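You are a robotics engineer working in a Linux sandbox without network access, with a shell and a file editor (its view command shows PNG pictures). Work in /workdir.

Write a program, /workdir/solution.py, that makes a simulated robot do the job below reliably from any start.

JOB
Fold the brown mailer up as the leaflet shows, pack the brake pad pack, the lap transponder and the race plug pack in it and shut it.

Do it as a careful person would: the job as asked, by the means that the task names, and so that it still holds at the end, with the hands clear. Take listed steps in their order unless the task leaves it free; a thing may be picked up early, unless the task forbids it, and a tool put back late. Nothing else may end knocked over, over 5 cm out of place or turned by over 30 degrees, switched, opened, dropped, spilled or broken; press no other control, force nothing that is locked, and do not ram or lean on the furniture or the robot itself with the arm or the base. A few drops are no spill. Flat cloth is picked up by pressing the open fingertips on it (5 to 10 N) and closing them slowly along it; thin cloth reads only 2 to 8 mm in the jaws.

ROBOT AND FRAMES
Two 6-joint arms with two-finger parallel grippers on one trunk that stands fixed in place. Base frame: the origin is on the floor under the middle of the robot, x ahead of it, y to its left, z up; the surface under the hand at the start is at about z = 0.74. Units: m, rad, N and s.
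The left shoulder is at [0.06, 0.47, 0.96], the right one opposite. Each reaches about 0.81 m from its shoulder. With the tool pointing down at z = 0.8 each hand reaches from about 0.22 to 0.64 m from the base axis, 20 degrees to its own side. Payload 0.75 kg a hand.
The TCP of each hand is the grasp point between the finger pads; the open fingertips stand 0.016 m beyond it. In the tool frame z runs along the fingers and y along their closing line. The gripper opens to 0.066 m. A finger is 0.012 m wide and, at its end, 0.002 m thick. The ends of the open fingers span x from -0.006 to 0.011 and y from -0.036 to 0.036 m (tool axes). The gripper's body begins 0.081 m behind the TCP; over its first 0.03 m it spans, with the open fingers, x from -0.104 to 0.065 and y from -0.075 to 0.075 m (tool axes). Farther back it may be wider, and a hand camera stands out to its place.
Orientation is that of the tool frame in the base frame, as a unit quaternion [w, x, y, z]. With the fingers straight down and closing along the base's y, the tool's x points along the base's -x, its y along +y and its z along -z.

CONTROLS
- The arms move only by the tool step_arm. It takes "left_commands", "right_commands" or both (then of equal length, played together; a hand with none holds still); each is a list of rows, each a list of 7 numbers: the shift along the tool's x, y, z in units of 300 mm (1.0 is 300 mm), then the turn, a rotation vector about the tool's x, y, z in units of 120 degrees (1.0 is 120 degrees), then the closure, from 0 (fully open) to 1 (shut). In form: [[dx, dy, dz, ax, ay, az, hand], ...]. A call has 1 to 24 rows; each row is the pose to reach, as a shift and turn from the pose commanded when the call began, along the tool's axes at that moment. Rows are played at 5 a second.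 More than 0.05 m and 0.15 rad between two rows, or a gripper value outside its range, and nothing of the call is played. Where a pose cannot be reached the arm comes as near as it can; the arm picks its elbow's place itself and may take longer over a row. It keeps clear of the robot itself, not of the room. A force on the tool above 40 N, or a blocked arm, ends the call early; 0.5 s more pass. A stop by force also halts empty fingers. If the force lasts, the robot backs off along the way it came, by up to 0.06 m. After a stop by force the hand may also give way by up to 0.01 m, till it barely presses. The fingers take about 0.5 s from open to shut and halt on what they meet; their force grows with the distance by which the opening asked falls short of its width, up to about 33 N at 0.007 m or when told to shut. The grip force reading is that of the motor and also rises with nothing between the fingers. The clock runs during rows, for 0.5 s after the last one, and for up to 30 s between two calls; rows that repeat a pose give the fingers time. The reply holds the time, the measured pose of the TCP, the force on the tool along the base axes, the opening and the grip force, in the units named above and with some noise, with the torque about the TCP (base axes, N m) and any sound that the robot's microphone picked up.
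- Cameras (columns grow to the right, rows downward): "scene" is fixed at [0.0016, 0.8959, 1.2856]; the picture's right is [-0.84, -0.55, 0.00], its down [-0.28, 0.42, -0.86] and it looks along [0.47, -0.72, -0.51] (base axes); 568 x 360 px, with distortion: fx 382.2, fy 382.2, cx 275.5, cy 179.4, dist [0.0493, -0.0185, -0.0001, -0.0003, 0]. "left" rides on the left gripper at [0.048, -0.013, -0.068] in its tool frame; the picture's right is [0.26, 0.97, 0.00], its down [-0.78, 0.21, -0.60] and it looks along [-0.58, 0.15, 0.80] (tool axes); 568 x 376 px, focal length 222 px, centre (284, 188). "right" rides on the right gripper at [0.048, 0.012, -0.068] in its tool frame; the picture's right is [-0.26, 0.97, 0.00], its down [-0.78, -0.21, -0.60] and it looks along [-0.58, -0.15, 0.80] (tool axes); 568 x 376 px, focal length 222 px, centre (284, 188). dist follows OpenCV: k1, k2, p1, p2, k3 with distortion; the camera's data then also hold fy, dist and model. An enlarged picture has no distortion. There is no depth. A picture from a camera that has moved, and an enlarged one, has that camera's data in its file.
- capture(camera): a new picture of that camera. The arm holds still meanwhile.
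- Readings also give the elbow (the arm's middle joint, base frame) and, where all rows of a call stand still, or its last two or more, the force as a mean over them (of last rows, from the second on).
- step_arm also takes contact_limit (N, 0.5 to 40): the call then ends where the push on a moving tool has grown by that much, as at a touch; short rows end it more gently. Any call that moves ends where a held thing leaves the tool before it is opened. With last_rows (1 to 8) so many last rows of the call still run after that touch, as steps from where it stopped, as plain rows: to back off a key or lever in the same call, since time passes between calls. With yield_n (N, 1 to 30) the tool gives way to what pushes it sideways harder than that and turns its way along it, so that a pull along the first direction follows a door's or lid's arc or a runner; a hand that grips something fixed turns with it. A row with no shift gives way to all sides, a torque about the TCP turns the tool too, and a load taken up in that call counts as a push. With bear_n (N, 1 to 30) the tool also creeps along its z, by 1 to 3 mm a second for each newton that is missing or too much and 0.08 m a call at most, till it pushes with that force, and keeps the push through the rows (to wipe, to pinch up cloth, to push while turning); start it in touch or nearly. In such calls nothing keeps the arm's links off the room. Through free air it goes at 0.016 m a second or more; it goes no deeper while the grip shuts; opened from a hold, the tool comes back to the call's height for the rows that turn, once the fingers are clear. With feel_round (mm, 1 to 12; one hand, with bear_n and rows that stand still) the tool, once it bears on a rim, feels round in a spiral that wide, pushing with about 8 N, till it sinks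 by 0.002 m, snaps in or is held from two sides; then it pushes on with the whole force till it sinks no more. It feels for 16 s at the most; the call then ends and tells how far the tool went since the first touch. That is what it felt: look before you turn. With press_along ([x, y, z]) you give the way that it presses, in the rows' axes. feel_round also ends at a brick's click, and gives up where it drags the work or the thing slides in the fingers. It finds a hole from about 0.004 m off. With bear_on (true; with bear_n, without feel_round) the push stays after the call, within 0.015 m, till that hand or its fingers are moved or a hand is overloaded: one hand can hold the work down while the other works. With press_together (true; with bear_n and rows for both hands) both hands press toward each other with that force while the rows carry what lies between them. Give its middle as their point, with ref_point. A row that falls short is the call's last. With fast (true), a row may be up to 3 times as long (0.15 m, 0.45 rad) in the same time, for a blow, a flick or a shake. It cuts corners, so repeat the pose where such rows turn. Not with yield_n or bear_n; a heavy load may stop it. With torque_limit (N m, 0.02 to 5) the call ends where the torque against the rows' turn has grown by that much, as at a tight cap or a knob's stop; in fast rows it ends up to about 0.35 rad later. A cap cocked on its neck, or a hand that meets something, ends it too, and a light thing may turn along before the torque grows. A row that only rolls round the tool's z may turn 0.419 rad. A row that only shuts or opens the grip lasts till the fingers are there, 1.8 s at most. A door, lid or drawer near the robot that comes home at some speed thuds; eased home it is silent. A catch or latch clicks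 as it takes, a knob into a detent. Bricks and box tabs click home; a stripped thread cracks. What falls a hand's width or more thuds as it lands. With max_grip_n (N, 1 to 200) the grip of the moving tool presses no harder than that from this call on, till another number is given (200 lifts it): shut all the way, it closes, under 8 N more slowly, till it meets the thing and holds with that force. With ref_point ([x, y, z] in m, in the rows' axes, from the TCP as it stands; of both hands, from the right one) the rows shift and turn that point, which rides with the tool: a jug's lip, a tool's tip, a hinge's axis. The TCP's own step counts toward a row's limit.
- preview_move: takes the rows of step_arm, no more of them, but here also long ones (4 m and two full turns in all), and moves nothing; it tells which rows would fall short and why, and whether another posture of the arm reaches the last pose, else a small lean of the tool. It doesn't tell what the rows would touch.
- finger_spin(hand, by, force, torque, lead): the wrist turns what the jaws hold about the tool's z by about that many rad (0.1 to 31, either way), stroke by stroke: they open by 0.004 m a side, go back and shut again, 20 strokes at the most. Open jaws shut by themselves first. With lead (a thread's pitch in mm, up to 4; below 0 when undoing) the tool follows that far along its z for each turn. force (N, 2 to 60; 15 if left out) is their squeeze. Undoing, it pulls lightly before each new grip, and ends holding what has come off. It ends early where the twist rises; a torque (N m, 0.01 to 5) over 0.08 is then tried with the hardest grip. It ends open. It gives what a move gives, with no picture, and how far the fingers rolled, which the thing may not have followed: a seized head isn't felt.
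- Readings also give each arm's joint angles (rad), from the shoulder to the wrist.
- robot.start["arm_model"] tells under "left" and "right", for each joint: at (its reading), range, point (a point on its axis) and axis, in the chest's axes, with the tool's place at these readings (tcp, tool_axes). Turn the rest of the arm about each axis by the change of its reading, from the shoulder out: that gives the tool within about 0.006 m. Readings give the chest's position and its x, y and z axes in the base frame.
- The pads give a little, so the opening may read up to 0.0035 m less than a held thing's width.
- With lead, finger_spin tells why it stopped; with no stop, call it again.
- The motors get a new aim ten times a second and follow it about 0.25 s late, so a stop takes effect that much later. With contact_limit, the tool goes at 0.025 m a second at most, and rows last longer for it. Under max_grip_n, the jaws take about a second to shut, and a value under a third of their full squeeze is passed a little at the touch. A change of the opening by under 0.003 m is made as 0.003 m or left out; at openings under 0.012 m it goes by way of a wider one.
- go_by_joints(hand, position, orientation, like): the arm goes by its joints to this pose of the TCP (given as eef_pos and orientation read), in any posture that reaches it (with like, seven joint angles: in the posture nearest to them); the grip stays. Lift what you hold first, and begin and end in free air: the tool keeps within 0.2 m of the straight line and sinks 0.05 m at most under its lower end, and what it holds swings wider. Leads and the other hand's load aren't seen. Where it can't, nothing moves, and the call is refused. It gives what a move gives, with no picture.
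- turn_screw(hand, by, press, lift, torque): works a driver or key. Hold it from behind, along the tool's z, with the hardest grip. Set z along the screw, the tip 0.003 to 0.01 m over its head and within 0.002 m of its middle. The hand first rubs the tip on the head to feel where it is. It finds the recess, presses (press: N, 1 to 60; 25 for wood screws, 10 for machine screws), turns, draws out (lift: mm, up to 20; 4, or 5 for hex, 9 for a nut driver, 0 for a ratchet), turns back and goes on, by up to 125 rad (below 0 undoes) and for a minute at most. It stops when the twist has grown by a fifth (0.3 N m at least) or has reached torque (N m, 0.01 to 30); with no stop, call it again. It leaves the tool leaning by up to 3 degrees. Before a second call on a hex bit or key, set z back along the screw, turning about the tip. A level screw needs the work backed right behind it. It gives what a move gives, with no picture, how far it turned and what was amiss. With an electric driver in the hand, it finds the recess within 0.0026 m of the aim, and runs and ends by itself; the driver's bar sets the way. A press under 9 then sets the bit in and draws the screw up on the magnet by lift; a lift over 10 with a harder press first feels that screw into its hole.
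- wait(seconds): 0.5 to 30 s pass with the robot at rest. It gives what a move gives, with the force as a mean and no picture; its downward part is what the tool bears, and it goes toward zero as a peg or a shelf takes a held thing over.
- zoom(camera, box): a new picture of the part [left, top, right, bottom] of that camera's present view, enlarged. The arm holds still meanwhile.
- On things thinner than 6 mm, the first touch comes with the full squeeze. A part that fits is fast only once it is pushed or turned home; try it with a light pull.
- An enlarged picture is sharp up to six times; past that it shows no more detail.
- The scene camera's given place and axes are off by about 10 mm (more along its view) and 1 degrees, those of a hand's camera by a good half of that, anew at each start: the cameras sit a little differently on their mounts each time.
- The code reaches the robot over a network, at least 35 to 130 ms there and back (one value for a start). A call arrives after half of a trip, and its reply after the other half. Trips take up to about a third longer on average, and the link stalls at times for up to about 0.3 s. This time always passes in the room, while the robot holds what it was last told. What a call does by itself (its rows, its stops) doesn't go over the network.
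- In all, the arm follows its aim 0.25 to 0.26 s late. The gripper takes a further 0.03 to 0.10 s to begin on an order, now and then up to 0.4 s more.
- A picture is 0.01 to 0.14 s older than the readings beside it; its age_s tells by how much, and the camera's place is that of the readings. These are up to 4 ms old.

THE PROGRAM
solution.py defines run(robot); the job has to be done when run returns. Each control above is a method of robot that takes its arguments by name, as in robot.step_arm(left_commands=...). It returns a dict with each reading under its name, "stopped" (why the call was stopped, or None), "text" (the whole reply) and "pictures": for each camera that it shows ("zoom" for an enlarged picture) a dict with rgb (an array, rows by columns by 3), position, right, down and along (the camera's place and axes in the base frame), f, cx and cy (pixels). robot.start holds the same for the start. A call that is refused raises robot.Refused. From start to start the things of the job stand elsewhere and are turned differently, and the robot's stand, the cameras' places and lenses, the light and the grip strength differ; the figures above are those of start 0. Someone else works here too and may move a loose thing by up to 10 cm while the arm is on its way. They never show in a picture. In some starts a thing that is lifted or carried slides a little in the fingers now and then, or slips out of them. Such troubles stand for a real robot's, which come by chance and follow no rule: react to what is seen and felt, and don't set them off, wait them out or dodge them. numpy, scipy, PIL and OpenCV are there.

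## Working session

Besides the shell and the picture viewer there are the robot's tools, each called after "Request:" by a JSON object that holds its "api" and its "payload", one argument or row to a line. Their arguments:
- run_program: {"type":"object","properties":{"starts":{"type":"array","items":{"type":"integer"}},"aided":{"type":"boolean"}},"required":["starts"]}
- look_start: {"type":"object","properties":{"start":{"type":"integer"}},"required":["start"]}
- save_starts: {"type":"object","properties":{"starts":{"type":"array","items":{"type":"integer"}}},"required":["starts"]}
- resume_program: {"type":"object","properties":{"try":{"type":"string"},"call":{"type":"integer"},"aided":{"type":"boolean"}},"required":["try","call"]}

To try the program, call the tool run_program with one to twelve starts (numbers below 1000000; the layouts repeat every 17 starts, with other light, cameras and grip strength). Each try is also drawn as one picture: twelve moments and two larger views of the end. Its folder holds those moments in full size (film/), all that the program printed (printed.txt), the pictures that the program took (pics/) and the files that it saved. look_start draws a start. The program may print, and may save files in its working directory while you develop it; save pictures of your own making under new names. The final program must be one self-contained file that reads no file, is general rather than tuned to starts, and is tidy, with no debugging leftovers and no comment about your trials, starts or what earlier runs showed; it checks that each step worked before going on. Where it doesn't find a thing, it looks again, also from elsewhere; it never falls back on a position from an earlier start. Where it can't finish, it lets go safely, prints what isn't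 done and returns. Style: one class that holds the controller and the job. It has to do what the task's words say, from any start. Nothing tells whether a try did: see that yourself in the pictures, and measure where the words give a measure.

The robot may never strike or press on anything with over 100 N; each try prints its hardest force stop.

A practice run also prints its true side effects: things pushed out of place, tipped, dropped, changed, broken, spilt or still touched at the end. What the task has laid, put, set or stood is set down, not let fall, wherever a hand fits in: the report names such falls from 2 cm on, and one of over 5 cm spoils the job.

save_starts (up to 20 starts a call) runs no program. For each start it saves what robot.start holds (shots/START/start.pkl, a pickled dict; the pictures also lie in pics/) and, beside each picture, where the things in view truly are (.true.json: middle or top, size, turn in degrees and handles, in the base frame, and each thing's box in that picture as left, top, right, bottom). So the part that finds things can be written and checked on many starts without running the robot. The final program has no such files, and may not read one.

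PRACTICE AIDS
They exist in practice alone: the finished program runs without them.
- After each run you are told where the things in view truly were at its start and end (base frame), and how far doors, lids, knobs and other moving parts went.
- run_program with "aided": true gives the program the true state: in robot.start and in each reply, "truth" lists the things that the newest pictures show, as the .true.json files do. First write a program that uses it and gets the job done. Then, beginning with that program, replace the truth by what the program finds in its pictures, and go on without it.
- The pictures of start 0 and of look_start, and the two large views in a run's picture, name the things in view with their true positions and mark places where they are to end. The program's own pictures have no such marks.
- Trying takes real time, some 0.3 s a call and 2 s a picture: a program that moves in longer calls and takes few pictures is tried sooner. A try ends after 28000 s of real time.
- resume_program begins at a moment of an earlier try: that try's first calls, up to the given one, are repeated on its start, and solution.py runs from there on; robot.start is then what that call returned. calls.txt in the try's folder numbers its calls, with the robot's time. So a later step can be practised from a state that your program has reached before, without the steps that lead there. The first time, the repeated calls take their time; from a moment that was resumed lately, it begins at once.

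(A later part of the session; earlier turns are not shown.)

Request:
{"api": "run_program", "payload": {
  "starts": [1019,2042,2043,2044,2045,2046,2047,2048],
  "aided": true
}}

```text
start 1019: the program ran to its end; ended at 906 s after 492 calls; force stops 0; side effects: none; picture: runs/072_start1019/film.png
truly, at the start (base frame, m): brown mailer middle [0.333, 0.03, 0.741], turned -83.0 degrees; brake pad pack middle [0.388, 0.375, 0.748], turned 100.0 degrees; brown mailer inside top [0.337, 0.031, 0.743], turned -83.0 degrees; lap transponder middle [0.509, -0.126, 0.749], turned -85.0 degrees; race plug pack middle [0.438, -0.254, 0.751], turned 17.0 degrees; brown mailer left wall top middle [0.315, 0.18, 0.741], turned to 0.0 degrees (shut 90.0, open 0.0); brown mailer left inner wall middle [0.311, 0.212, 0.741], turned to 0.0 degrees (shut 90.0, open 0.0); brown mailer left back ear middle [0.402, 0.148, 0.741], turned to 0.0 degrees (shut 90.0, open 0.0); brown mailer left outer wall middle [0.319, 0.147, 0.741], turned to -0.0 degrees (shut 90.0, open 0.0); brown mailer right wall top middle [0.351, -0.12, 0.741], turned to 0.0 degrees (shut 90.0, open 0.0); brown mailer right outer wall middle [0.347, -0.087, 0.741], turned to -0.0 degrees (shut 90.0, open 0.0); brown mailer right inner wall middle [0.355, -0.152, 0.741], turned to 0.0 degrees (shut 90.0, open 0.0); brown mailer right front ear middle [0.265, -0.087, 0.741], turned to -0.0 degrees (shut 90.0, open 0.0); brown mailer left lid wing middle [0.486, 0.148, 0.741], turned to 0.0 degrees (shut 90.0, open 0.0); brown mailer right back ear middle [0.428, -0.068, 0.741], turned to 0.0 degrees (shut 90.0, open 0.0); brown mailer left front ear middle [0.239, 0.128, 0.741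], turned to -0.0 degrees (shut 90.0, open 0.0)
truly, at the end (base frame, m): brown mailer middle [0.383, -0.003, 0.741], turned -89.0 degrees; brown mailer left wall top middle [0.382, 0.082, 0.801], turned to 81.4 degrees (shut 90.0, open 0.0); brown mailer right wall top middle [0.384, -0.089, 0.801], turned to 81.3 degrees (shut 90.0, open 0.0); brown mailer left outer wall middle [0.382, 0.085, 0.771], turned to 89.6 degrees (shut 90.0, open 0.0); brown mailer right outer wall middle [0.384, -0.092, 0.771], turned to 89.6 degrees (shut 90.0, open 0.0); brown mailer left lid wing middle [0.383, 0.073, 0.777], turned to 92.3 degrees (shut 90.0, open 0.0); brown mailer left inner wall middle [0.382, 0.078, 0.773], turned to 97.8 degrees (shut 90.0, open 0.0); brown mailer right lid wing middle [0.385, -0.08, 0.777], turned to 91.2 degrees (shut 90.0, open 0.0); brown mailer right inner wall middle [0.384, -0.085, 0.773], turned to 97.9 degrees (shut 90.0, open 0.0); brown mailer lid middle [0.384, -0.003, 0.799], turned to 90.6 degrees (shut 90.0, open 0.0); brown mailer tuck flap middle [0.332, -0.004, 0.771], turned to 89.0 degrees (shut 90.0, open 0.0); brown mailer front wall middle [0.329, -0.004, 0.771], turned to 89.2 degrees (shut 90.0, open 0.0); brown mailer back wall middle [0.437, -0.003, 0.771], turned to 91.1 degrees (shut 90.0, open 0.0); mailer leaflet middle [0.762, 0.073, 0.873], turned -78.0 degrees
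truly, parts that move: brown mailer left wall top turns from 90 (shut) to 0 (open) degrees: 0 at the start, -0.4 to 98.3 on the way, 81.4 at the end; brown mailer left inner wall turns from 90 (shut) to 0 (open) degrees: 0 at the start, 0 to 103.2 on the way, 97.8 at the end; brown mailer left back ear turns from 90 (shut) to 0 (open) degrees: 0 at the start, -28.4 to 160.3 on the way, 90 at the end; brown mailer left outer wall turns from 90 (shut) to 0 (open) degrees: -0 at the start, -0 to 90.4 on the way, 89.6 at the end; brown mailer right wall top turns from 90 (shut) to 0 (open) degrees: 0 at the start, -0.4 to 98.1 on the way, 81.3 at the end; brown mailer right outer wall turns from 90 (shut) to 0 (open) degrees: -0 at the start, -0 to 90.4 on the way, 89.6 at the end; brown mailer right inner wall turns from 90 (shut) to 0 (open) degrees: 0 at the start, 0 to 100.6 on the way, 97.9 at the end; brown mailer right front ear turns from 90 (shut) to 0 (open) degrees: -0 at the start, -35.3 to 162.2 on the way, 89.5 at the end
The mailer is folded, packed and shut.

start 2042: the program ran to its end; ended at 958 s after 522 calls; force stops 0; side effects: none; picture: runs/072_start2042/film.png
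truly, at the start (base frame, m): brown mailer middle [0.293, -0.065, 0.741], turned -105.0 degrees; brake pad pack middle [0.364, 0.303, 0.748], turned 111.0 degrees; brown mailer inside top [0.297, -0.066, 0.743], turned -105.0 degrees; lap transponder middle [0.271, -0.397, 0.749], turned -169.0 degrees; race plug pack middle [0.394, -0.286, 0.751], turned 20.0 degrees; brown mailer left outer wall middle [0.324, 0.049, 0.741], turned to -0.0 degrees (shut 90.0, open 0.0); brown mailer left front ear middle [0.242, 0.061, 0.741], turned to -0.0 degrees (shut 90.0, open 0.0); brown mailer left wall top middle [0.333, 0.08, 0.741], turned to 0.0 degrees (shut 90.0, open 0.0); brown mailer left inner wall middle [0.341, 0.111, 0.741], turned to 0.0 degrees (shut 90.0, open 0.0); brown mailer front wall middle [0.213, -0.043, 0.741], turned to 0.0 degrees (shut 90.0, open 0.0); brown mailer left back ear middle [0.401, 0.018, 0.741], turned to 0.0 degrees (shut 90.0, open 0.0); brown mailer back wall middle [0.373, -0.087, 0.741], turned to -0.0 degrees (shut 90.0, open 0.0); mailer leaflet middle [0.661, -0.216, 0.873], turned -101.0 degrees; brown mailer right lid wing middle [0.427, -0.204, 0.741], turned to 0.0 degrees (shut 90.0, open 0.0); brown mailer left lid wing middle [0.479, -0.014, 0.741], turned to 0.0 degrees (shut 90.0, open 0.0); brown mailer right front ear middle [0.185, -0.148, 0.741], turned to -0.0 degrees (shut 90.0, open 0.0)
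truly, at the end (base frame, m): brown mailer middle [0.385, -0.01, 0.741], turned -87.0 degrees; brown mailer left wall top middle [0.381, 0.075, 0.801], turned to 80.4 degrees (shut 90.0, open 0.0); brown mailer right wall top middle [0.389, -0.095, 0.801], turned to 81.0 degrees (shut 90.0, open 0.0); brown mailer left outer wall middle [0.38, 0.078, 0.771], turned to 89.6 degrees (shut 90.0, open 0.0); brown mailer left inner wall middle [0.381, 0.071, 0.773], turned to 98.8 degrees (shut 90.0, open 0.0); brown mailer right outer wall middle [0.389, -0.098, 0.771], turned to 89.6 degrees (shut 90.0, open 0.0); brown mailer right inner wall middle [0.389, -0.091, 0.773], turned to 98.2 degrees (shut 90.0, open 0.0); brown mailer lid middle [0.385, -0.01, 0.798], turned to 91.4 degrees (shut 90.0, open 0.0); brown mailer front wall middle [0.33, -0.013, 0.771], turned to 89.3 degrees (shut 90.0, open 0.0); brown mailer tuck flap middle [0.333, -0.012, 0.77], turned to 88.2 degrees (shut 90.0, open 0.0); brown mailer back wall middle [0.438, -0.007, 0.771], turned to 91.1 degrees (shut 90.0, open 0.0); mailer leaflet middle [0.661, -0.216, 0.873], turned -101.0 degrees
truly, parts that move: brown mailer left outer wall turns from 90 (shut) to 0 (open) degrees: -0 at the start, -0 to 90.5 on the way, 89.6 at the end; brown mailer left front ear turns from 90 (shut) to 0 (open) degrees: -0 at the start, -38.5 to 160 on the way, 89.9 at the end; brown mailer left wall top turns from 90 (shut) to 0 (open) degrees: 0 at the start, -0.4 to 98.9 on the way, 80.4 at the end; brown mailer left inner wall turns from 90 (shut) to 0 (open) degrees: 0 at the start, 0 to 100.1 on the way, 98.8 at the end; brown mailer front wall turns from 90 (shut) to 0 (open) degrees: 0 at the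 start, 0 to 149.4 on the way, 89.3 at the end; brown mailer left back ear turns from 90 (shut) to 0 (open) degrees: 0 at the start, -28.3 to 161.8 on the way, 90 at the end; brown mailer back wall turns from 90 (shut) to 0 (open) degrees: -0 at the start, -0 to 148.5 on the way, 91.1 at the end; brown mailer right lid wing turns from 90 (shut) to 0 (open) degrees: 0 at the start, -0.4 to 161 on the way, 89.1 at the end
TROUBLE #391 time: 713.5 | stopped in row 3 (right hand): the held thing left the tool; the commanded pose is now the measured one
SLIPPED lap transponder 391 [ 391. -110.   99.]
The mailer is folded, packed and shut.

start 2043: the program ran to its end; ended at 960 s after 530 calls; force stops 1, the hardest at 41 N; side effects: none; picture: runs/072_start2043/film.png
truly, at the start (base frame, m): brown mailer middle [0.341, -0.123, 0.741], turned -81.0 degrees; brake pad pack middle [0.424, 0.207, 0.748], turned -102.0 degrees; brown mailer inside top [0.345, -0.122, 0.743], turned -81.0 degrees; lap transponder middle [0.396, -0.424, 0.749], turned -158.0 degrees; race plug pack middle [0.521, -0.366, 0.751], turned 149.0 degrees; brown mailer left outer wall middle [0.323, -0.006, 0.741], turned to -0.0 degrees (shut 90.0, open 0.0); brown mailer left wall top middle [0.318, 0.026, 0.741], turned to 0.0 degrees (shut 90.0, open 0.0); brown mailer left back ear middle [0.405, -0.003, 0.741], turned to 0.0 degrees (shut 90.0, open 0.0); brown mailer left inner wall middle [0.313, 0.058, 0.741], turned to 0.0 degrees (shut 90.0, open 0.0); brown mailer left front ear middle [0.243, -0.028, 0.741], turned to -0.0 degrees (shut 90.0, open 0.0); brown mailer back wall middle [0.423, -0.11, 0.741], turned to -0.0 degrees (shut 90.0, open 0.0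); brown mailer left lid wing middle [0.49, 0.0, 0.741], turned to 0.0 degrees (shut 90.0, open 0.0); brown mailer front wall middle [0.259, -0.135, 0.741], turned to 0.0 degrees (shut 90.0, open 0.0); brown mailer lid middle [0.504, -0.098, 0.741], turned to -0.0 degrees (shut 90.0, open 0.0); brown mailer right inner wall middle [0.368, -0.304, 0.741], turned to 0.0 degrees (shut 90.0, open 0.0); brown mailer right back ear middle [0.438, -0.218, 0.741], turned to 0.0 degrees (shut 90.0, open 0.0)
truly, at the end (base frame, m): brown mailer middle [0.311, -0.157, 0.741], turned -113.0 degrees; brake pad pack middle [0.341, -0.116, 0.751], turned 152.0 degrees; race plug pack middle [0.315, -0.157, 0.754], turned -25.0 degrees; brown mailer left wall top middle [0.344, -0.078, 0.801], turned to 82.3 degrees (shut 90.0, open 0.0); brown mailer left lid wing middle [0.338, -0.086, 0.789], turned to 93.5 degrees (shut 90.0, open 0.0); brown mailer lid middle [0.313, -0.158, 0.81], turned to 79.1 degrees (shut 90.0, open 0.0); brown mailer left front ear middle [0.316, -0.067, 0.77], turned to 89.8 degrees (shut 90.0, open 0.0); brown mailer left outer wall middle [0.345, -0.075, 0.771], turned to 89.6 degrees (shut 90.0, open 0.0); brown mailer left inner wall middle [0.343, -0.082, 0.772], turned to 97.0 degrees (shut 90.0, open 0.0); brown mailer tuck flap middle [0.265, -0.137, 0.793], turned to 98.3 degrees (shut 90.0, open 0.0); brown mailer right wall top middle [0.278, -0.235, 0.801], turned to 80.8 degrees (shut 90.0, open 0.0); brown mailer right lid wing middle [0.28, -0.224, 0.789], turned to 97.9 degrees (shut 90.0, open 0.0); brown mailer front wall middle [0.261, -0.136, 0.771], turned to 89.4 degrees (shut 90.0, open 0.0); brown mailer right outer wall middle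 [0.276, -0.238, 0.771], turned to 89.6 degrees (shut 90.0, open 0.0); brown mailer back wall middle [0.36, -0.178, 0.771], turned to 90.5 degrees (shut 90.0, open 0.0)
truly, parts that move: brown mailer left outer wall turns from 90 (shut) to 0 (open) degrees: -0 at the start, -0 to 90.4 on the way, 89.6 at the end; brown mailer left wall top turns from 90 (shut) to 0 (open) degrees: 0 at the start, -0.4 to 98 on the way, 82.3 at the end; brown mailer left back ear turns from 90 (shut) to 0 (open) degrees: 0 at the start, -29.3 to 163.2 on the way, 89.8 at the end; brown mailer left inner wall turns from 90 (shut) to 0 (open) degrees: 0 at the start, 0 to 100.7 on the way, 97 at the end; brown mailer left front ear turns from 90 (shut) to 0 (open) degrees: -0 at the start, -40 to 158.8 on the way, 89.8 at the end; brown mailer back wall turns from 90 (shut) to 0 (open) degrees: -0 at the start, -0 to 148.7 on the way, 90.5 at the end; brown mailer left lid wing turns from 90 (shut) to 0 (open) degrees: 0 at the start, -0.6 to 160.2 on the way, 93.5 at the end; brown mailer front wall turns from 90 (shut) to 0 (open) degrees: 0 at the start, 0 to 149.8 on the way, 89.4 at the end
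TROUBLE #364 time: 643.0 | stopped in row 1 (right hand): the held thing left the tool; the commanded pose is now the measured one
SLIPPED lap transponder 364 [416.  14.  44.]
AGAIN squeeze_wings
AGAIN bend_lid right
TROUBLE #525 time: 952.5 | stops so far: 1, the hardest at 41 N | stopped in row 18 (right hand): the force on the tool passed its limit at 41 N (the readings are from after the stop); the commanded pose is now the measured one
Stopped: the right hand ran into something. Not done: shutting the lid.

start 2044: the program ran to its end; ended at 904 s after 489 calls; force stops 0; side effects: none; picture: runs/072_start2044/film.png
truly, at the start (base frame, m): brown mailer middle [0.316, 0.035, 0.741], turned -87.0 degrees; brake pad pack middle [0.317, 0.391, 0.748], turned -108.0 degrees; brown mailer inside top [0.32, 0.035, 0.743], turned -87.0 degrees; lap transponder middle [0.344, -0.242, 0.749], turned 98.0 degrees; race plug pack middle [0.48, -0.172, 0.751], turned 52.0 degrees; brown mailer right inner wall middle [0.325, -0.148, 0.741], turned to 0.0 degrees (shut 90.0, open 0.0); brown mailer right wall top middle [0.323, -0.116, 0.741], turned to 0.0 degrees (shut 90.0, open 0.0); brown mailer right back ear middle [0.403, -0.07, 0.741], turned to 0.0 degrees (shut 90.0, open 0.0); brown mailer right outer wall middle [0.322, -0.083, 0.741], turned to -0.0 degrees (shut 90.0, open 0.0); brown mailer left back ear middle [0.393, 0.147, 0.741], turned to 0.0 degrees (shut 90.0, open 0.0); brown mailer left inner wall middle [0.308, 0.218, 0.741], turned to 0.0 degrees (shut 90.0, open 0.0); brown mailer left lid wing middle [0.477, 0.141, 0.741], turned to 0.0 degrees (shut 90.0, open 0.0); brown mailer left wall top middle [0.309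, 0.185, 0.741], turned to 0.0 degrees (shut 90.0, open 0.0); brown mailer right lid wing middle [0.487, -0.056, 0.741], turned to 0.0 degrees (shut 90.0, open 0.0); brown mailer left outer wall middle [0.311, 0.152, 0.741], turned to -0.0 degrees (shut 90.0, open 0.0); brown mailer right front ear middle [0.239, -0.078, 0.741], turned to -0.0 degrees (shut 90.0, open 0.0)
truly, at the end (base frame, m): brown mailer middle [0.38, -0.001, 0.741], turned -90.0 degrees; brown mailer left wall top middle [0.38, 0.085, 0.801], turned to 81.2 degrees (shut 90.0, open 0.0); brown mailer right wall top middle [0.38, -0.086, 0.801], turned to 80.6 degrees (shut 90.0, open 0.0); brown mailer left outer wall middle [0.38, 0.088, 0.771], turned to 89.6 degrees (shut 90.0, open 0.0); brown mailer left lid wing middle [0.381, 0.076, 0.777], turned to 90.4 degrees (shut 90.0, open 0.0); brown mailer left inner wall middle [0.38, 0.081, 0.773], turned to 98.0 degrees (shut 90.0, open 0.0); brown mailer right outer wall middle [0.38, -0.089, 0.771], turned to 89.6 degrees (shut 90.0, open 0.0); brown mailer right inner wall middle [0.38, -0.082, 0.773], turned to 98.6 degrees (shut 90.0, open 0.0); brown mailer lid middle [0.381, -0.001, 0.798], turned to 91.3 degrees (shut 90.0, open 0.0); brown mailer front wall middle [0.326, -0.001, 0.771], turned to 89.3 degrees (shut 90.0, open 0.0); brown mailer tuck flap middle [0.329, -0.001, 0.77], turned to 88.2 degrees (shut 90.0, open 0.0); brown mailer back wall middle [0.434, -0.001, 0.771], turned to 91.1 degrees (shut 90.0, open 0.0); mailer leaflet middle [0.725, -0.112, 0.873], turned -103.0 degrees
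truly, parts that move: brown mailer right inner wall turns from 90 (shut) to 0 (open) degrees: 0 at the start, 0 to 101.4 on the way, 98.6 at the end; brown mailer right wall top turns from 90 (shut) to 0 (open) degrees: 0 at the start, -0.5 to 98.6 on the way, 80.6 at the end; brown mailer right back ear turns from 90 (shut) to 0 (open) degrees: 0 at the start, -29.6 to 160.8 on the way, 89.5 at the end; brown mailer right outer wall turns from 90 (shut) to 0 (open) degrees: -0 at the start, -0 to 90.5 on the way, 89.6 at the end; brown mailer left back ear turns from 90 (shut) to 0 (open) degrees: 0 at the start, -29.6 to 162.4 on the way, 90 at the end; brown mailer left inner wall turns from 90 (shut) to 0 (open) degrees: 0 at the start, 0 to 101.5 on the way, 98 at the end; brown mailer left lid wing turns from 90 (shut) to 0 (open) degrees: 0 at the start, -0.6 to 155.1 on the way, 90.4 at the end; brown mailer left wall top turns from 90 (shut) to 0 (open) degrees: 0 at the start, -0.4 to 98.5 on the way, 81.2 at the end
The mailer is folded, packed and shut.

start 2045: the program ran to its end; ended at 852 s after 455 calls; force stops 0; side effects: none; picture: runs/072_start2045/film.png
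truly, at the start (base frame, m): brown mailer middle [0.361, 0.004, 0.741], turned -90.0 degrees; brake pad pack middle [0.498, 0.306, 0.748], turned 74.0 degrees; brown mailer inside top [0.365, 0.004, 0.743], turned -90.0 degrees; lap transponder middle [0.56, -0.348, 0.749], turned 84.0 degrees; race plug pack middle [0.412, -0.36, 0.751], turned 53.0 degrees; brown mailer right inner wall middle [0.36, -0.179, 0.741], turned to 0.0 degrees (shut 90.0, open 0.0); brown mailer right wall top middle [0.36, -0.147, 0.741], turned to 0.0 degrees (shut 90.0, open 0.0); brown mailer right back ear middle [0.443, -0.105, 0.741], turned to 0.0 degrees (shut 90.0, open 0.0); brown mailer right outer wall middle [0.361, -0.114, 0.741], turned to -0.0 degrees (shut 90.0, open 0.0); brown mailer right lid wing middle [0.527, -0.096, 0.741], turned to 0.0 degrees (shut 90.0, open 0.0); brown mailer left front ear middle [0.28, 0.113, 0.741], turned to -0.0 degrees (shut 90.0, open 0.0); brown mailer front wall middle [0.278, 0.005, 0.741], turned to 0.0 degrees (shut 90.0, open 0.0); brown mailer right front ear middle [0.279, -0.104, 0.741], turned to -0.0 degrees (shut 90.0, open 0.0); brown mailer left outer wall middle [0.362, 0.122, 0.741], turned to -0.0 degrees (shut 90.0, open 0.0); brown mailer left wall top middle [0.363, 0.155, 0.741], turned to 0.0 degrees (shut 90.0, open 0.0); brown mailer left inner wall middle [0.363, 0.187, 0.741], turned to 0.0 degrees (shut 90.0, open 0.0)
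truly, at the end (base frame, m): brown mailer middle [0.381, -0.002, 0.741], turned -88.0 degrees; brown mailer left wall top middle [0.378, 0.083, 0.801], turned to 80.5 degrees (shut 90.0, open 0.0); brown mailer right wall top middle [0.385, -0.087, 0.801], turned to 80.8 degrees (shut 90.0, open 0.0); brown mailer left outer wall middle [0.377, 0.086, 0.771], turned to 89.6 degrees (shut 90.0, open 0.0); brown mailer left lid wing middle [0.379, 0.075, 0.777], turned to 90.7 degrees (shut 90.0, open 0.0); brown mailer left inner wall middle [0.378, 0.079, 0.773], turned to 98.7 degrees (shut 90.0, open 0.0); brown mailer right outer wall middle [0.385, -0.09, 0.771], turned to 89.6 degrees (shut 90.0, open 0.0); brown mailer right lid wing middle [0.385, -0.079, 0.777], turned to 90.0 degrees (shut 90.0, open 0.0); brown mailer right inner wall middle [0.385, -0.083, 0.773], turned to 98.4 degrees (shut 90.0, open 0.0); brown mailer lid middle [0.382, -0.002, 0.798], turned to 91.2 degrees (shut 90.0, open 0.0); brown mailer front wall middle [0.327, -0.004, 0.771], turned to 89.3 degrees (shut 90.0, open 0.0); brown mailer tuck flap middle [0.33, -0.004, 0.77], turned to 88.4 degrees (shut 90.0, open 0.0); brown mailer back wall middle [0.435, 0.0, 0.771], turned to 91.1 degrees (shut 90.0, open 0.0)
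truly, parts that move: brown mailer right inner wall turns from 90 (shut) to 0 (open) degrees: 0 at the start, 0 to 101.2 on the way, 98.4 at the end; brown mailer right wall top turns from 90 (shut) to 0 (open) degrees: 0 at the start, -0.4 to 98.2 on the way, 80.8 at the end; brown mailer right back ear turns from 90 (shut) to 0 (open) degrees: 0 at the start, -27.8 to 160 on the way, 89.5 at the end; brown mailer right outer wall turns from 90 (shut) to 0 (open) degrees: -0 at the start, -0 to 90.4 on the way, 89.6 at the end; brown mailer right lid wing turns from 90 (shut) to 0 (open) degrees: 0 at the start, 0 to 159.1 on the way, 90 at the end; brown mailer left front ear turns from 90 (shut) to 0 (open) degrees: -0 at the start, -35.8 to 158.7 on the way, 89.7 at the end; brown mailer front wall turns from 90 (shut) to 0 (open) degrees: 0 at the start, 0 to 148.8 on the way, 89.3 at the end; brown mailer right front ear turns from 90 (shut) to 0 (open) degrees: -0 at the start, -35.8 to 157.9 on the way, 89.5 at the end
The mailer is folded, packed and shut.

start 2046: the program ran to its end; ended at 853 s after 456 calls; force stops 0; side effects: none; picture: runs/072_start2046/film.png
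truly, at the start (base frame, m): brown mailer middle [0.357, -0.155, 0.741], turned -86.0 degrees; brake pad pack middle [0.359, 0.324, 0.748], turned 158.0 degrees; brown mailer inside top [0.361, -0.155, 0.743], turned -86.0 degrees; lap transponder middle [0.557, -0.371, 0.749], turned 133.0 degrees; race plug pack middle [0.671, -0.309, 0.751], turned 116.0 degrees; brown mailer left inner wall middle [0.345, 0.027, 0.741], turned to 0.0 degrees (shut 90.0, open 0.0); brown mailer left wall top middle [0.347, -0.005, 0.741], turned to 0.0 degrees (shut 90.0, open 0.0); brown mailer left outer wall middle [0.349, -0.038, 0.741], turned to -0.0 degrees (shut 90.0, open 0.0); brown mailer right wall top middle [0.366, -0.306, 0.741], turned to 0.0 degrees (shut 90.0, open 0.0); brown mailer left back ear middle [0.432, -0.042, 0.741], turned to 0.0 degrees (shut 90.0, open 0.0); brown mailer right inner wall middle [0.368, -0.338, 0.741], turned to 0.0 degrees (shut 90.0, open 0.0); brown mailer right front ear middle [0.282, -0.269, 0.741], turned to -0.0 degrees (shut 90.0, open 0.0); brown mailer left front ear middle [0.268, -0.052, 0.741], turned to -0.0 degrees (shut 90.0, open 0.0); brown mailer right outer wall middle [0.364, -0.273, 0.741], turned to -0.0 degrees (shut 90.0, open 0.0); brown mailer right back ear middle [0.446, -0.259, 0.741], turned to 0.0 degrees (shut 90.0, open 0.0); brown mailer left lid wing middle [0.516, -0.046, 0.741], turned to 0.0 degrees (shut 90.0, open 0.0)
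truly, at the end (base frame, m): brown mailer middle [0.382, 0.0, 0.741], turned -89.0 degrees; brown mailer left wall top middle [0.381, 0.086, 0.801], turned to 80.3 degrees (shut 90.0, open 0.0); brown mailer right wall top middle [0.383, -0.085, 0.801], turned to 80.9 degrees (shut 90.0, open 0.0); brown mailer left outer wall middle [0.381, 0.089, 0.771], turned to 89.6 degrees (shut 90.0, open 0.0); brown mailer left inner wall middle [0.381, 0.082, 0.773], turned to 98.9 degrees (shut 90.0, open 0.0); brown mailer right outer wall middle [0.383, -0.088, 0.771], turned to 89.6 degrees (shut 90.0, open 0.0); brown mailer right inner wall middle [0.383, -0.081, 0.773], turned to 98.3 degrees (shut 90.0, open 0.0); brown mailer right lid wing middle [0.384, -0.076, 0.777], turned to 91.8 degrees (shut 90.0, open 0.0); brown mailer lid middle [0.382, 0.0, 0.798], turned to 91.3 degrees (shut 90.0, open 0.0); brown mailer front wall middle [0.328, 0.0, 0.771], turned to 89.3 degrees (shut 90.0, open 0.0); brown mailer tuck flap middle [0.331, 0.0, 0.77], turned to 88.2 degrees (shut 90.0, open 0.0); brown mailer back wall middle [0.435, 0.001, 0.771], turned to 91.1 degrees (shut 90.0, open 0.0)
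truly, parts that move: brown mailer left inner wall turns from 90 (shut) to 0 (open) degrees: 0 at the start, 0 to 100.4 on the way, 98.9 at the end; brown mailer left wall top turns from 90 (shut) to 0 (open) degrees: 0 at the start, -0.4 to 99.1 on the way, 80.3 at the end; brown mailer left outer wall turns from 90 (shut) to 0 (open) degrees: -0 at the start, -0 to 90.5 on the way, 89.6 at the end; brown mailer right wall top turns from 90 (shut) to 0 (open) degrees: 0 at the start, -0.4 to 98 on the way, 80.9 at the end; brown mailer left back ear turns from 90 (shut) to 0 (open) degrees: 0 at the start, -26.9 to 161.1 on the way, 90 at the end; brown mailer right inner wall turns from 90 (shut) to 0 (open) degrees: 0 at the start, 0 to 101 on the way, 98.3 at the end; brown mailer right front ear turns from 90 (shut) to 0 (open) degrees: -0 at the start, -33.8 to 161.5 on the way, 89.5 at the end; brown mailer left front ear turns from 90 (shut) to 0 (open) degrees: -0 at the start, -33.8 to 158.7 on the way, 89.9 at the end
The mailer is folded, packed and shut.

start 2047: the program ran to its end; ended at 872 s after 463 calls; force stops 0; side effects: none; picture: runs/072_start2047/film.png
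truly, at the start (base frame, m): brown mailer middle [0.307, -0.162, 0.741], turned -102.0 degrees; brake pad pack middle [0.426, 0.186, 0.748], turned -173.0 degrees; brown mailer inside top [0.311, -0.163, 0.743], turned -102.0 degrees; lap transponder middle [0.445, -0.453, 0.749], turned 169.0 degrees; race plug pack middle [0.231, -0.442, 0.751], turned 79.0 degrees; brown mailer left front ear middle [0.249, -0.039, 0.741], turned to -0.0 degrees (shut 90.0, open 0.0); brown mailer left outer wall middle [0.331, -0.047, 0.741], turned to -0.0 degrees (shut 90.0, open 0.0); brown mailer left wall top middle [0.338, -0.014, 0.741], turned to 0.0 degrees (shut 90.0, open 0.0); brown mailer left inner wall middle [0.344, 0.017, 0.741], turned to 0.0 degrees (shut 90.0, open 0.0); brown mailer front wall middle [0.225, -0.145, 0.741], turned to -0.0 degrees (shut 90.0, open 0.0); brown mailer left back ear middle [0.409, -0.073, 0.741], turned to 0.0 degrees (shut 90.0, open 0.0); brown mailer back wall middle [0.389, -0.179, 0.741], turned to -0.0 degrees (shut 90.0, open 0.0); brown mailer right inner wall middle [0.269, -0.341, 0.741], turned to 0.0 degrees (shut 90.0, open 0.0); brown mailer right wall top middle [0.276, -0.31, 0.741], turned to 0.0 degrees (shut 90.0, open 0.0); brown mailer right back ear middle [0.365, -0.285, 0.741], turned to 0.0 degrees (shut 90.0, open 0.0); brown mailer right outer wall middle [0.283, -0.278, 0.741], turned to -0.0 degrees (shut 90.0, open 0.0)
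truly, at the end (base frame, m): brown mailer middle [0.391, -0.006, 0.741], turned -88.0 degrees; brown mailer left wall top middle [0.389, 0.079, 0.801], turned to 80.7 degrees (shut 90.0, open 0.0); brown mailer right wall top middle [0.394, -0.092, 0.801], turned to 79.9 degrees (shut 90.0, open 0.0); brown mailer left outer wall middle [0.389, 0.082, 0.771], turned to 89.6 degrees (shut 90.0, open 0.0); brown mailer left inner wall middle [0.389, 0.075, 0.773], turned to 98.5 degrees (shut 90.0, open 0.0); brown mailer right outer wall middle [0.394, -0.095, 0.771], turned to 89.6 degrees (shut 90.0, open 0.0); brown mailer right inner wall middle [0.394, -0.088, 0.773], turned to 99.3 degrees (shut 90.0, open 0.0); brown mailer right lid wing middle [0.395, -0.082, 0.777], turned to 93.5 degrees (shut 90.0, open 0.0); brown mailer lid middle [0.392, -0.006, 0.798], turned to 91.5 degrees (shut 90.0, open 0.0); brown mailer front wall middle [0.337, -0.008, 0.771], turned to 89.5 degrees (shut 90.0, open 0.0); brown mailer tuck flap middle [0.34, -0.008, 0.77], turned to 88.0 degrees (shut 90.0, open 0.0); brown mailer back wall middle [0.445, -0.005, 0.771], turned to 90.9 degrees (shut 90.0, open 0.0); mailer leaflet middle [0.752, -0.23, 0.873], turned -92.0 degrees
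truly, parts that move: brown mailer left front ear turns from 90 (shut) to 0 (open) degrees: -0 at the start, -37.8 to 159.3 on the way, 89.5 at the end; brown mailer left outer wall turns from 90 (shut) to 0 (open) degrees: -0 at the start, -0 to 90.5 on the way, 89.6 at the end; brown mailer left wall top turns from 90 (shut) to 0 (open) degrees: 0 at the start, -0.5 to 98.9 on the way, 80.7 at the end; brown mailer left inner wall turns from 90 (shut) to 0 (open) degrees: 0 at the start, -0.1 to 104.9 on the way, 98.5 at the end; brown mailer front wall turns from 90 (shut) to 0 (open) degrees: -0 at the start, -0 to 149.2 on the way, 89.5 at the end; brown mailer left back ear turns from 90 (shut) to 0 (open) degrees: 0 at the start, -27.8 to 160.5 on the way, 89.5 at the end; brown mailer back wall turns from 90 (shut) to 0 (open) degrees: -0 at the start, -0 to 148.3 on the way, 90.9 at the end; brown mailer right inner wall turns from 90 (shut) to 0 (open) degrees: 0 at the start, 0 to 108.9 on the way, 99.3 at the end
The mailer is folded, packed and shut.

start 2048: the program ran to its end; ended at 871 s after 478 calls; force stops 0; side effects: none; picture: runs/072_start2048/film.png
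truly, at the start (base frame, m): brown mailer middle [0.371, -0.079, 0.741], turned -109.0 degrees; brake pad pack middle [0.504, 0.258, 0.748], turned -168.0 degrees; brown mailer inside top [0.374, -0.08, 0.743], turned -109.0 degrees; lap transponder middle [0.604, -0.308, 0.749], turned -151.0 degrees; race plug pack middle [0.42, -0.351, 0.751], turned 123.0 degrees; brown mailer left front ear middle [0.329, 0.051, 0.741], turned to -0.0 degrees (shut 90.0, open 0.0); brown mailer left outer wall middle [0.409, 0.033, 0.741], turned to -0.0 degrees (shut 90.0, open 0.0); brown mailer left wall top middle [0.42, 0.064, 0.741], turned to 0.0 degrees (shut 90.0, open 0.0); brown mailer left inner wall middle [0.431, 0.094, 0.741], turned to 0.0 degrees (shut 90.0, open 0.0); brown mailer front wall middle [0.292, -0.051, 0.741], turned to 0.0 degrees (shut 90.0, open 0.0); brown mailer left back ear middle [0.484, -0.003, 0.741], turned to 0.0 degrees (shut 90.0, open 0.0); brown mailer right lid wing middle [0.495, -0.226, 0.741], turned to 0.0 degrees (shut 90.0, open 0.0); brown mailer right back ear middle [0.412, -0.208, 0.741], turned to 0.0 degrees (shut 90.0, open 0.0); brown mailer right inner wall middle [0.31, -0.252, 0.741], turned to 0.0 degrees (shut 90.0, open 0.0); brown mailer right wall top middle [0.321, -0.221, 0.741], turned to 0.0 degrees (shut 90.0, open 0.0); brown mailer back wall middle [0.45, -0.106, 0.741], turned to -0.0 degrees (shut 90.0, open 0.0)
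truly, at the end (base frame, m): brown mailer middle [0.384, -0.004, 0.741], turned -90.0 degrees; brown mailer left wall top middle [0.384, 0.081, 0.801], turned to 82.4 degrees (shut 90.0, open 0.0); brown mailer right wall top middle [0.384, -0.089, 0.801], turned to 81.3 degrees (shut 90.0, open 0.0); brown mailer left front ear middle [0.353, 0.081, 0.77], turned to 89.5 degrees (shut 90.0, open 0.0); brown mailer left outer wall middle [0.384, 0.084, 0.771], turned to 89.6 degrees (shut 90.0, open 0.0); brown mailer left inner wall middle [0.384, 0.077, 0.772], turned to 96.9 degrees (shut 90.0, open 0.0); brown mailer left lid wing middle [0.385, 0.072, 0.777], turned to 92.1 degrees (shut 90.0, open 0.0); brown mailer right outer wall middle [0.384, -0.093, 0.771], turned to 89.6 degrees (shut 90.0, open 0.0); brown mailer right inner wall middle [0.384, -0.085, 0.773], turned to 97.9 degrees (shut 90.0, open 0.0); brown mailer right lid wing middle [0.384, -0.08, 0.777], turned to 91.9 degrees (shut 90.0, open 0.0); brown mailer lid middle [0.384, -0.004, 0.798], turned to 91.2 degrees (shut 90.0, open 0.0); brown mailer front wall middle [0.329, -0.004, 0.771], turned to 89.2 degrees (shut 90.0, open 0.0); brown mailer tuck flap middle [0.332, -0.004, 0.77], turned to 88.3 degrees (shut 90.0, open 0.0); brown mailer back wall middle [0.437, -0.004, 0.771], turned to 91.2 degrees (shut 90.0, open 0.0)
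truly, parts that move: brown mailer left front ear turns from 90 (shut) to 0 (open) degrees: -0 at the start, -34.4 to 160.7 on the way, 89.5 at the end; brown mailer left outer wall turns from 90 (shut) to 0 (open) degrees: -0 at the start, -0 to 90.5 on the way, 89.6 at the end; brown mailer left wall top turns from 90 (shut) to 0 (open) degrees: 0 at the start, -0.5 to 99 on the way, 82.4 at the end; brown mailer left inner wall turns from 90 (shut) to 0 (open) degrees: 0 at the start, 0 to 104.8 on the way, 96.9 at the end; brown mailer front wall turns from 90 (shut) to 0 (open) degrees: 0 at the start, 0 to 148.4 on the way, 89.2 at the end; brown mailer left back ear turns from 90 (shut) to 0 (open) degrees: 0 at the start, -28.1 to 162.4 on the way, 89.5 at the end; brown mailer right lid wing turns from 90 (shut) to 0 (open) degrees: 0 at the start, 0 to 155.3 on the way, 91.9 at the end; brown mailer right back ear turns from 90 (shut) to 0 (open) degrees: 0 at the start, -28.1 to 159.8 on the way, 89.5 at the end
The mailer is folded, packed and shut.
```

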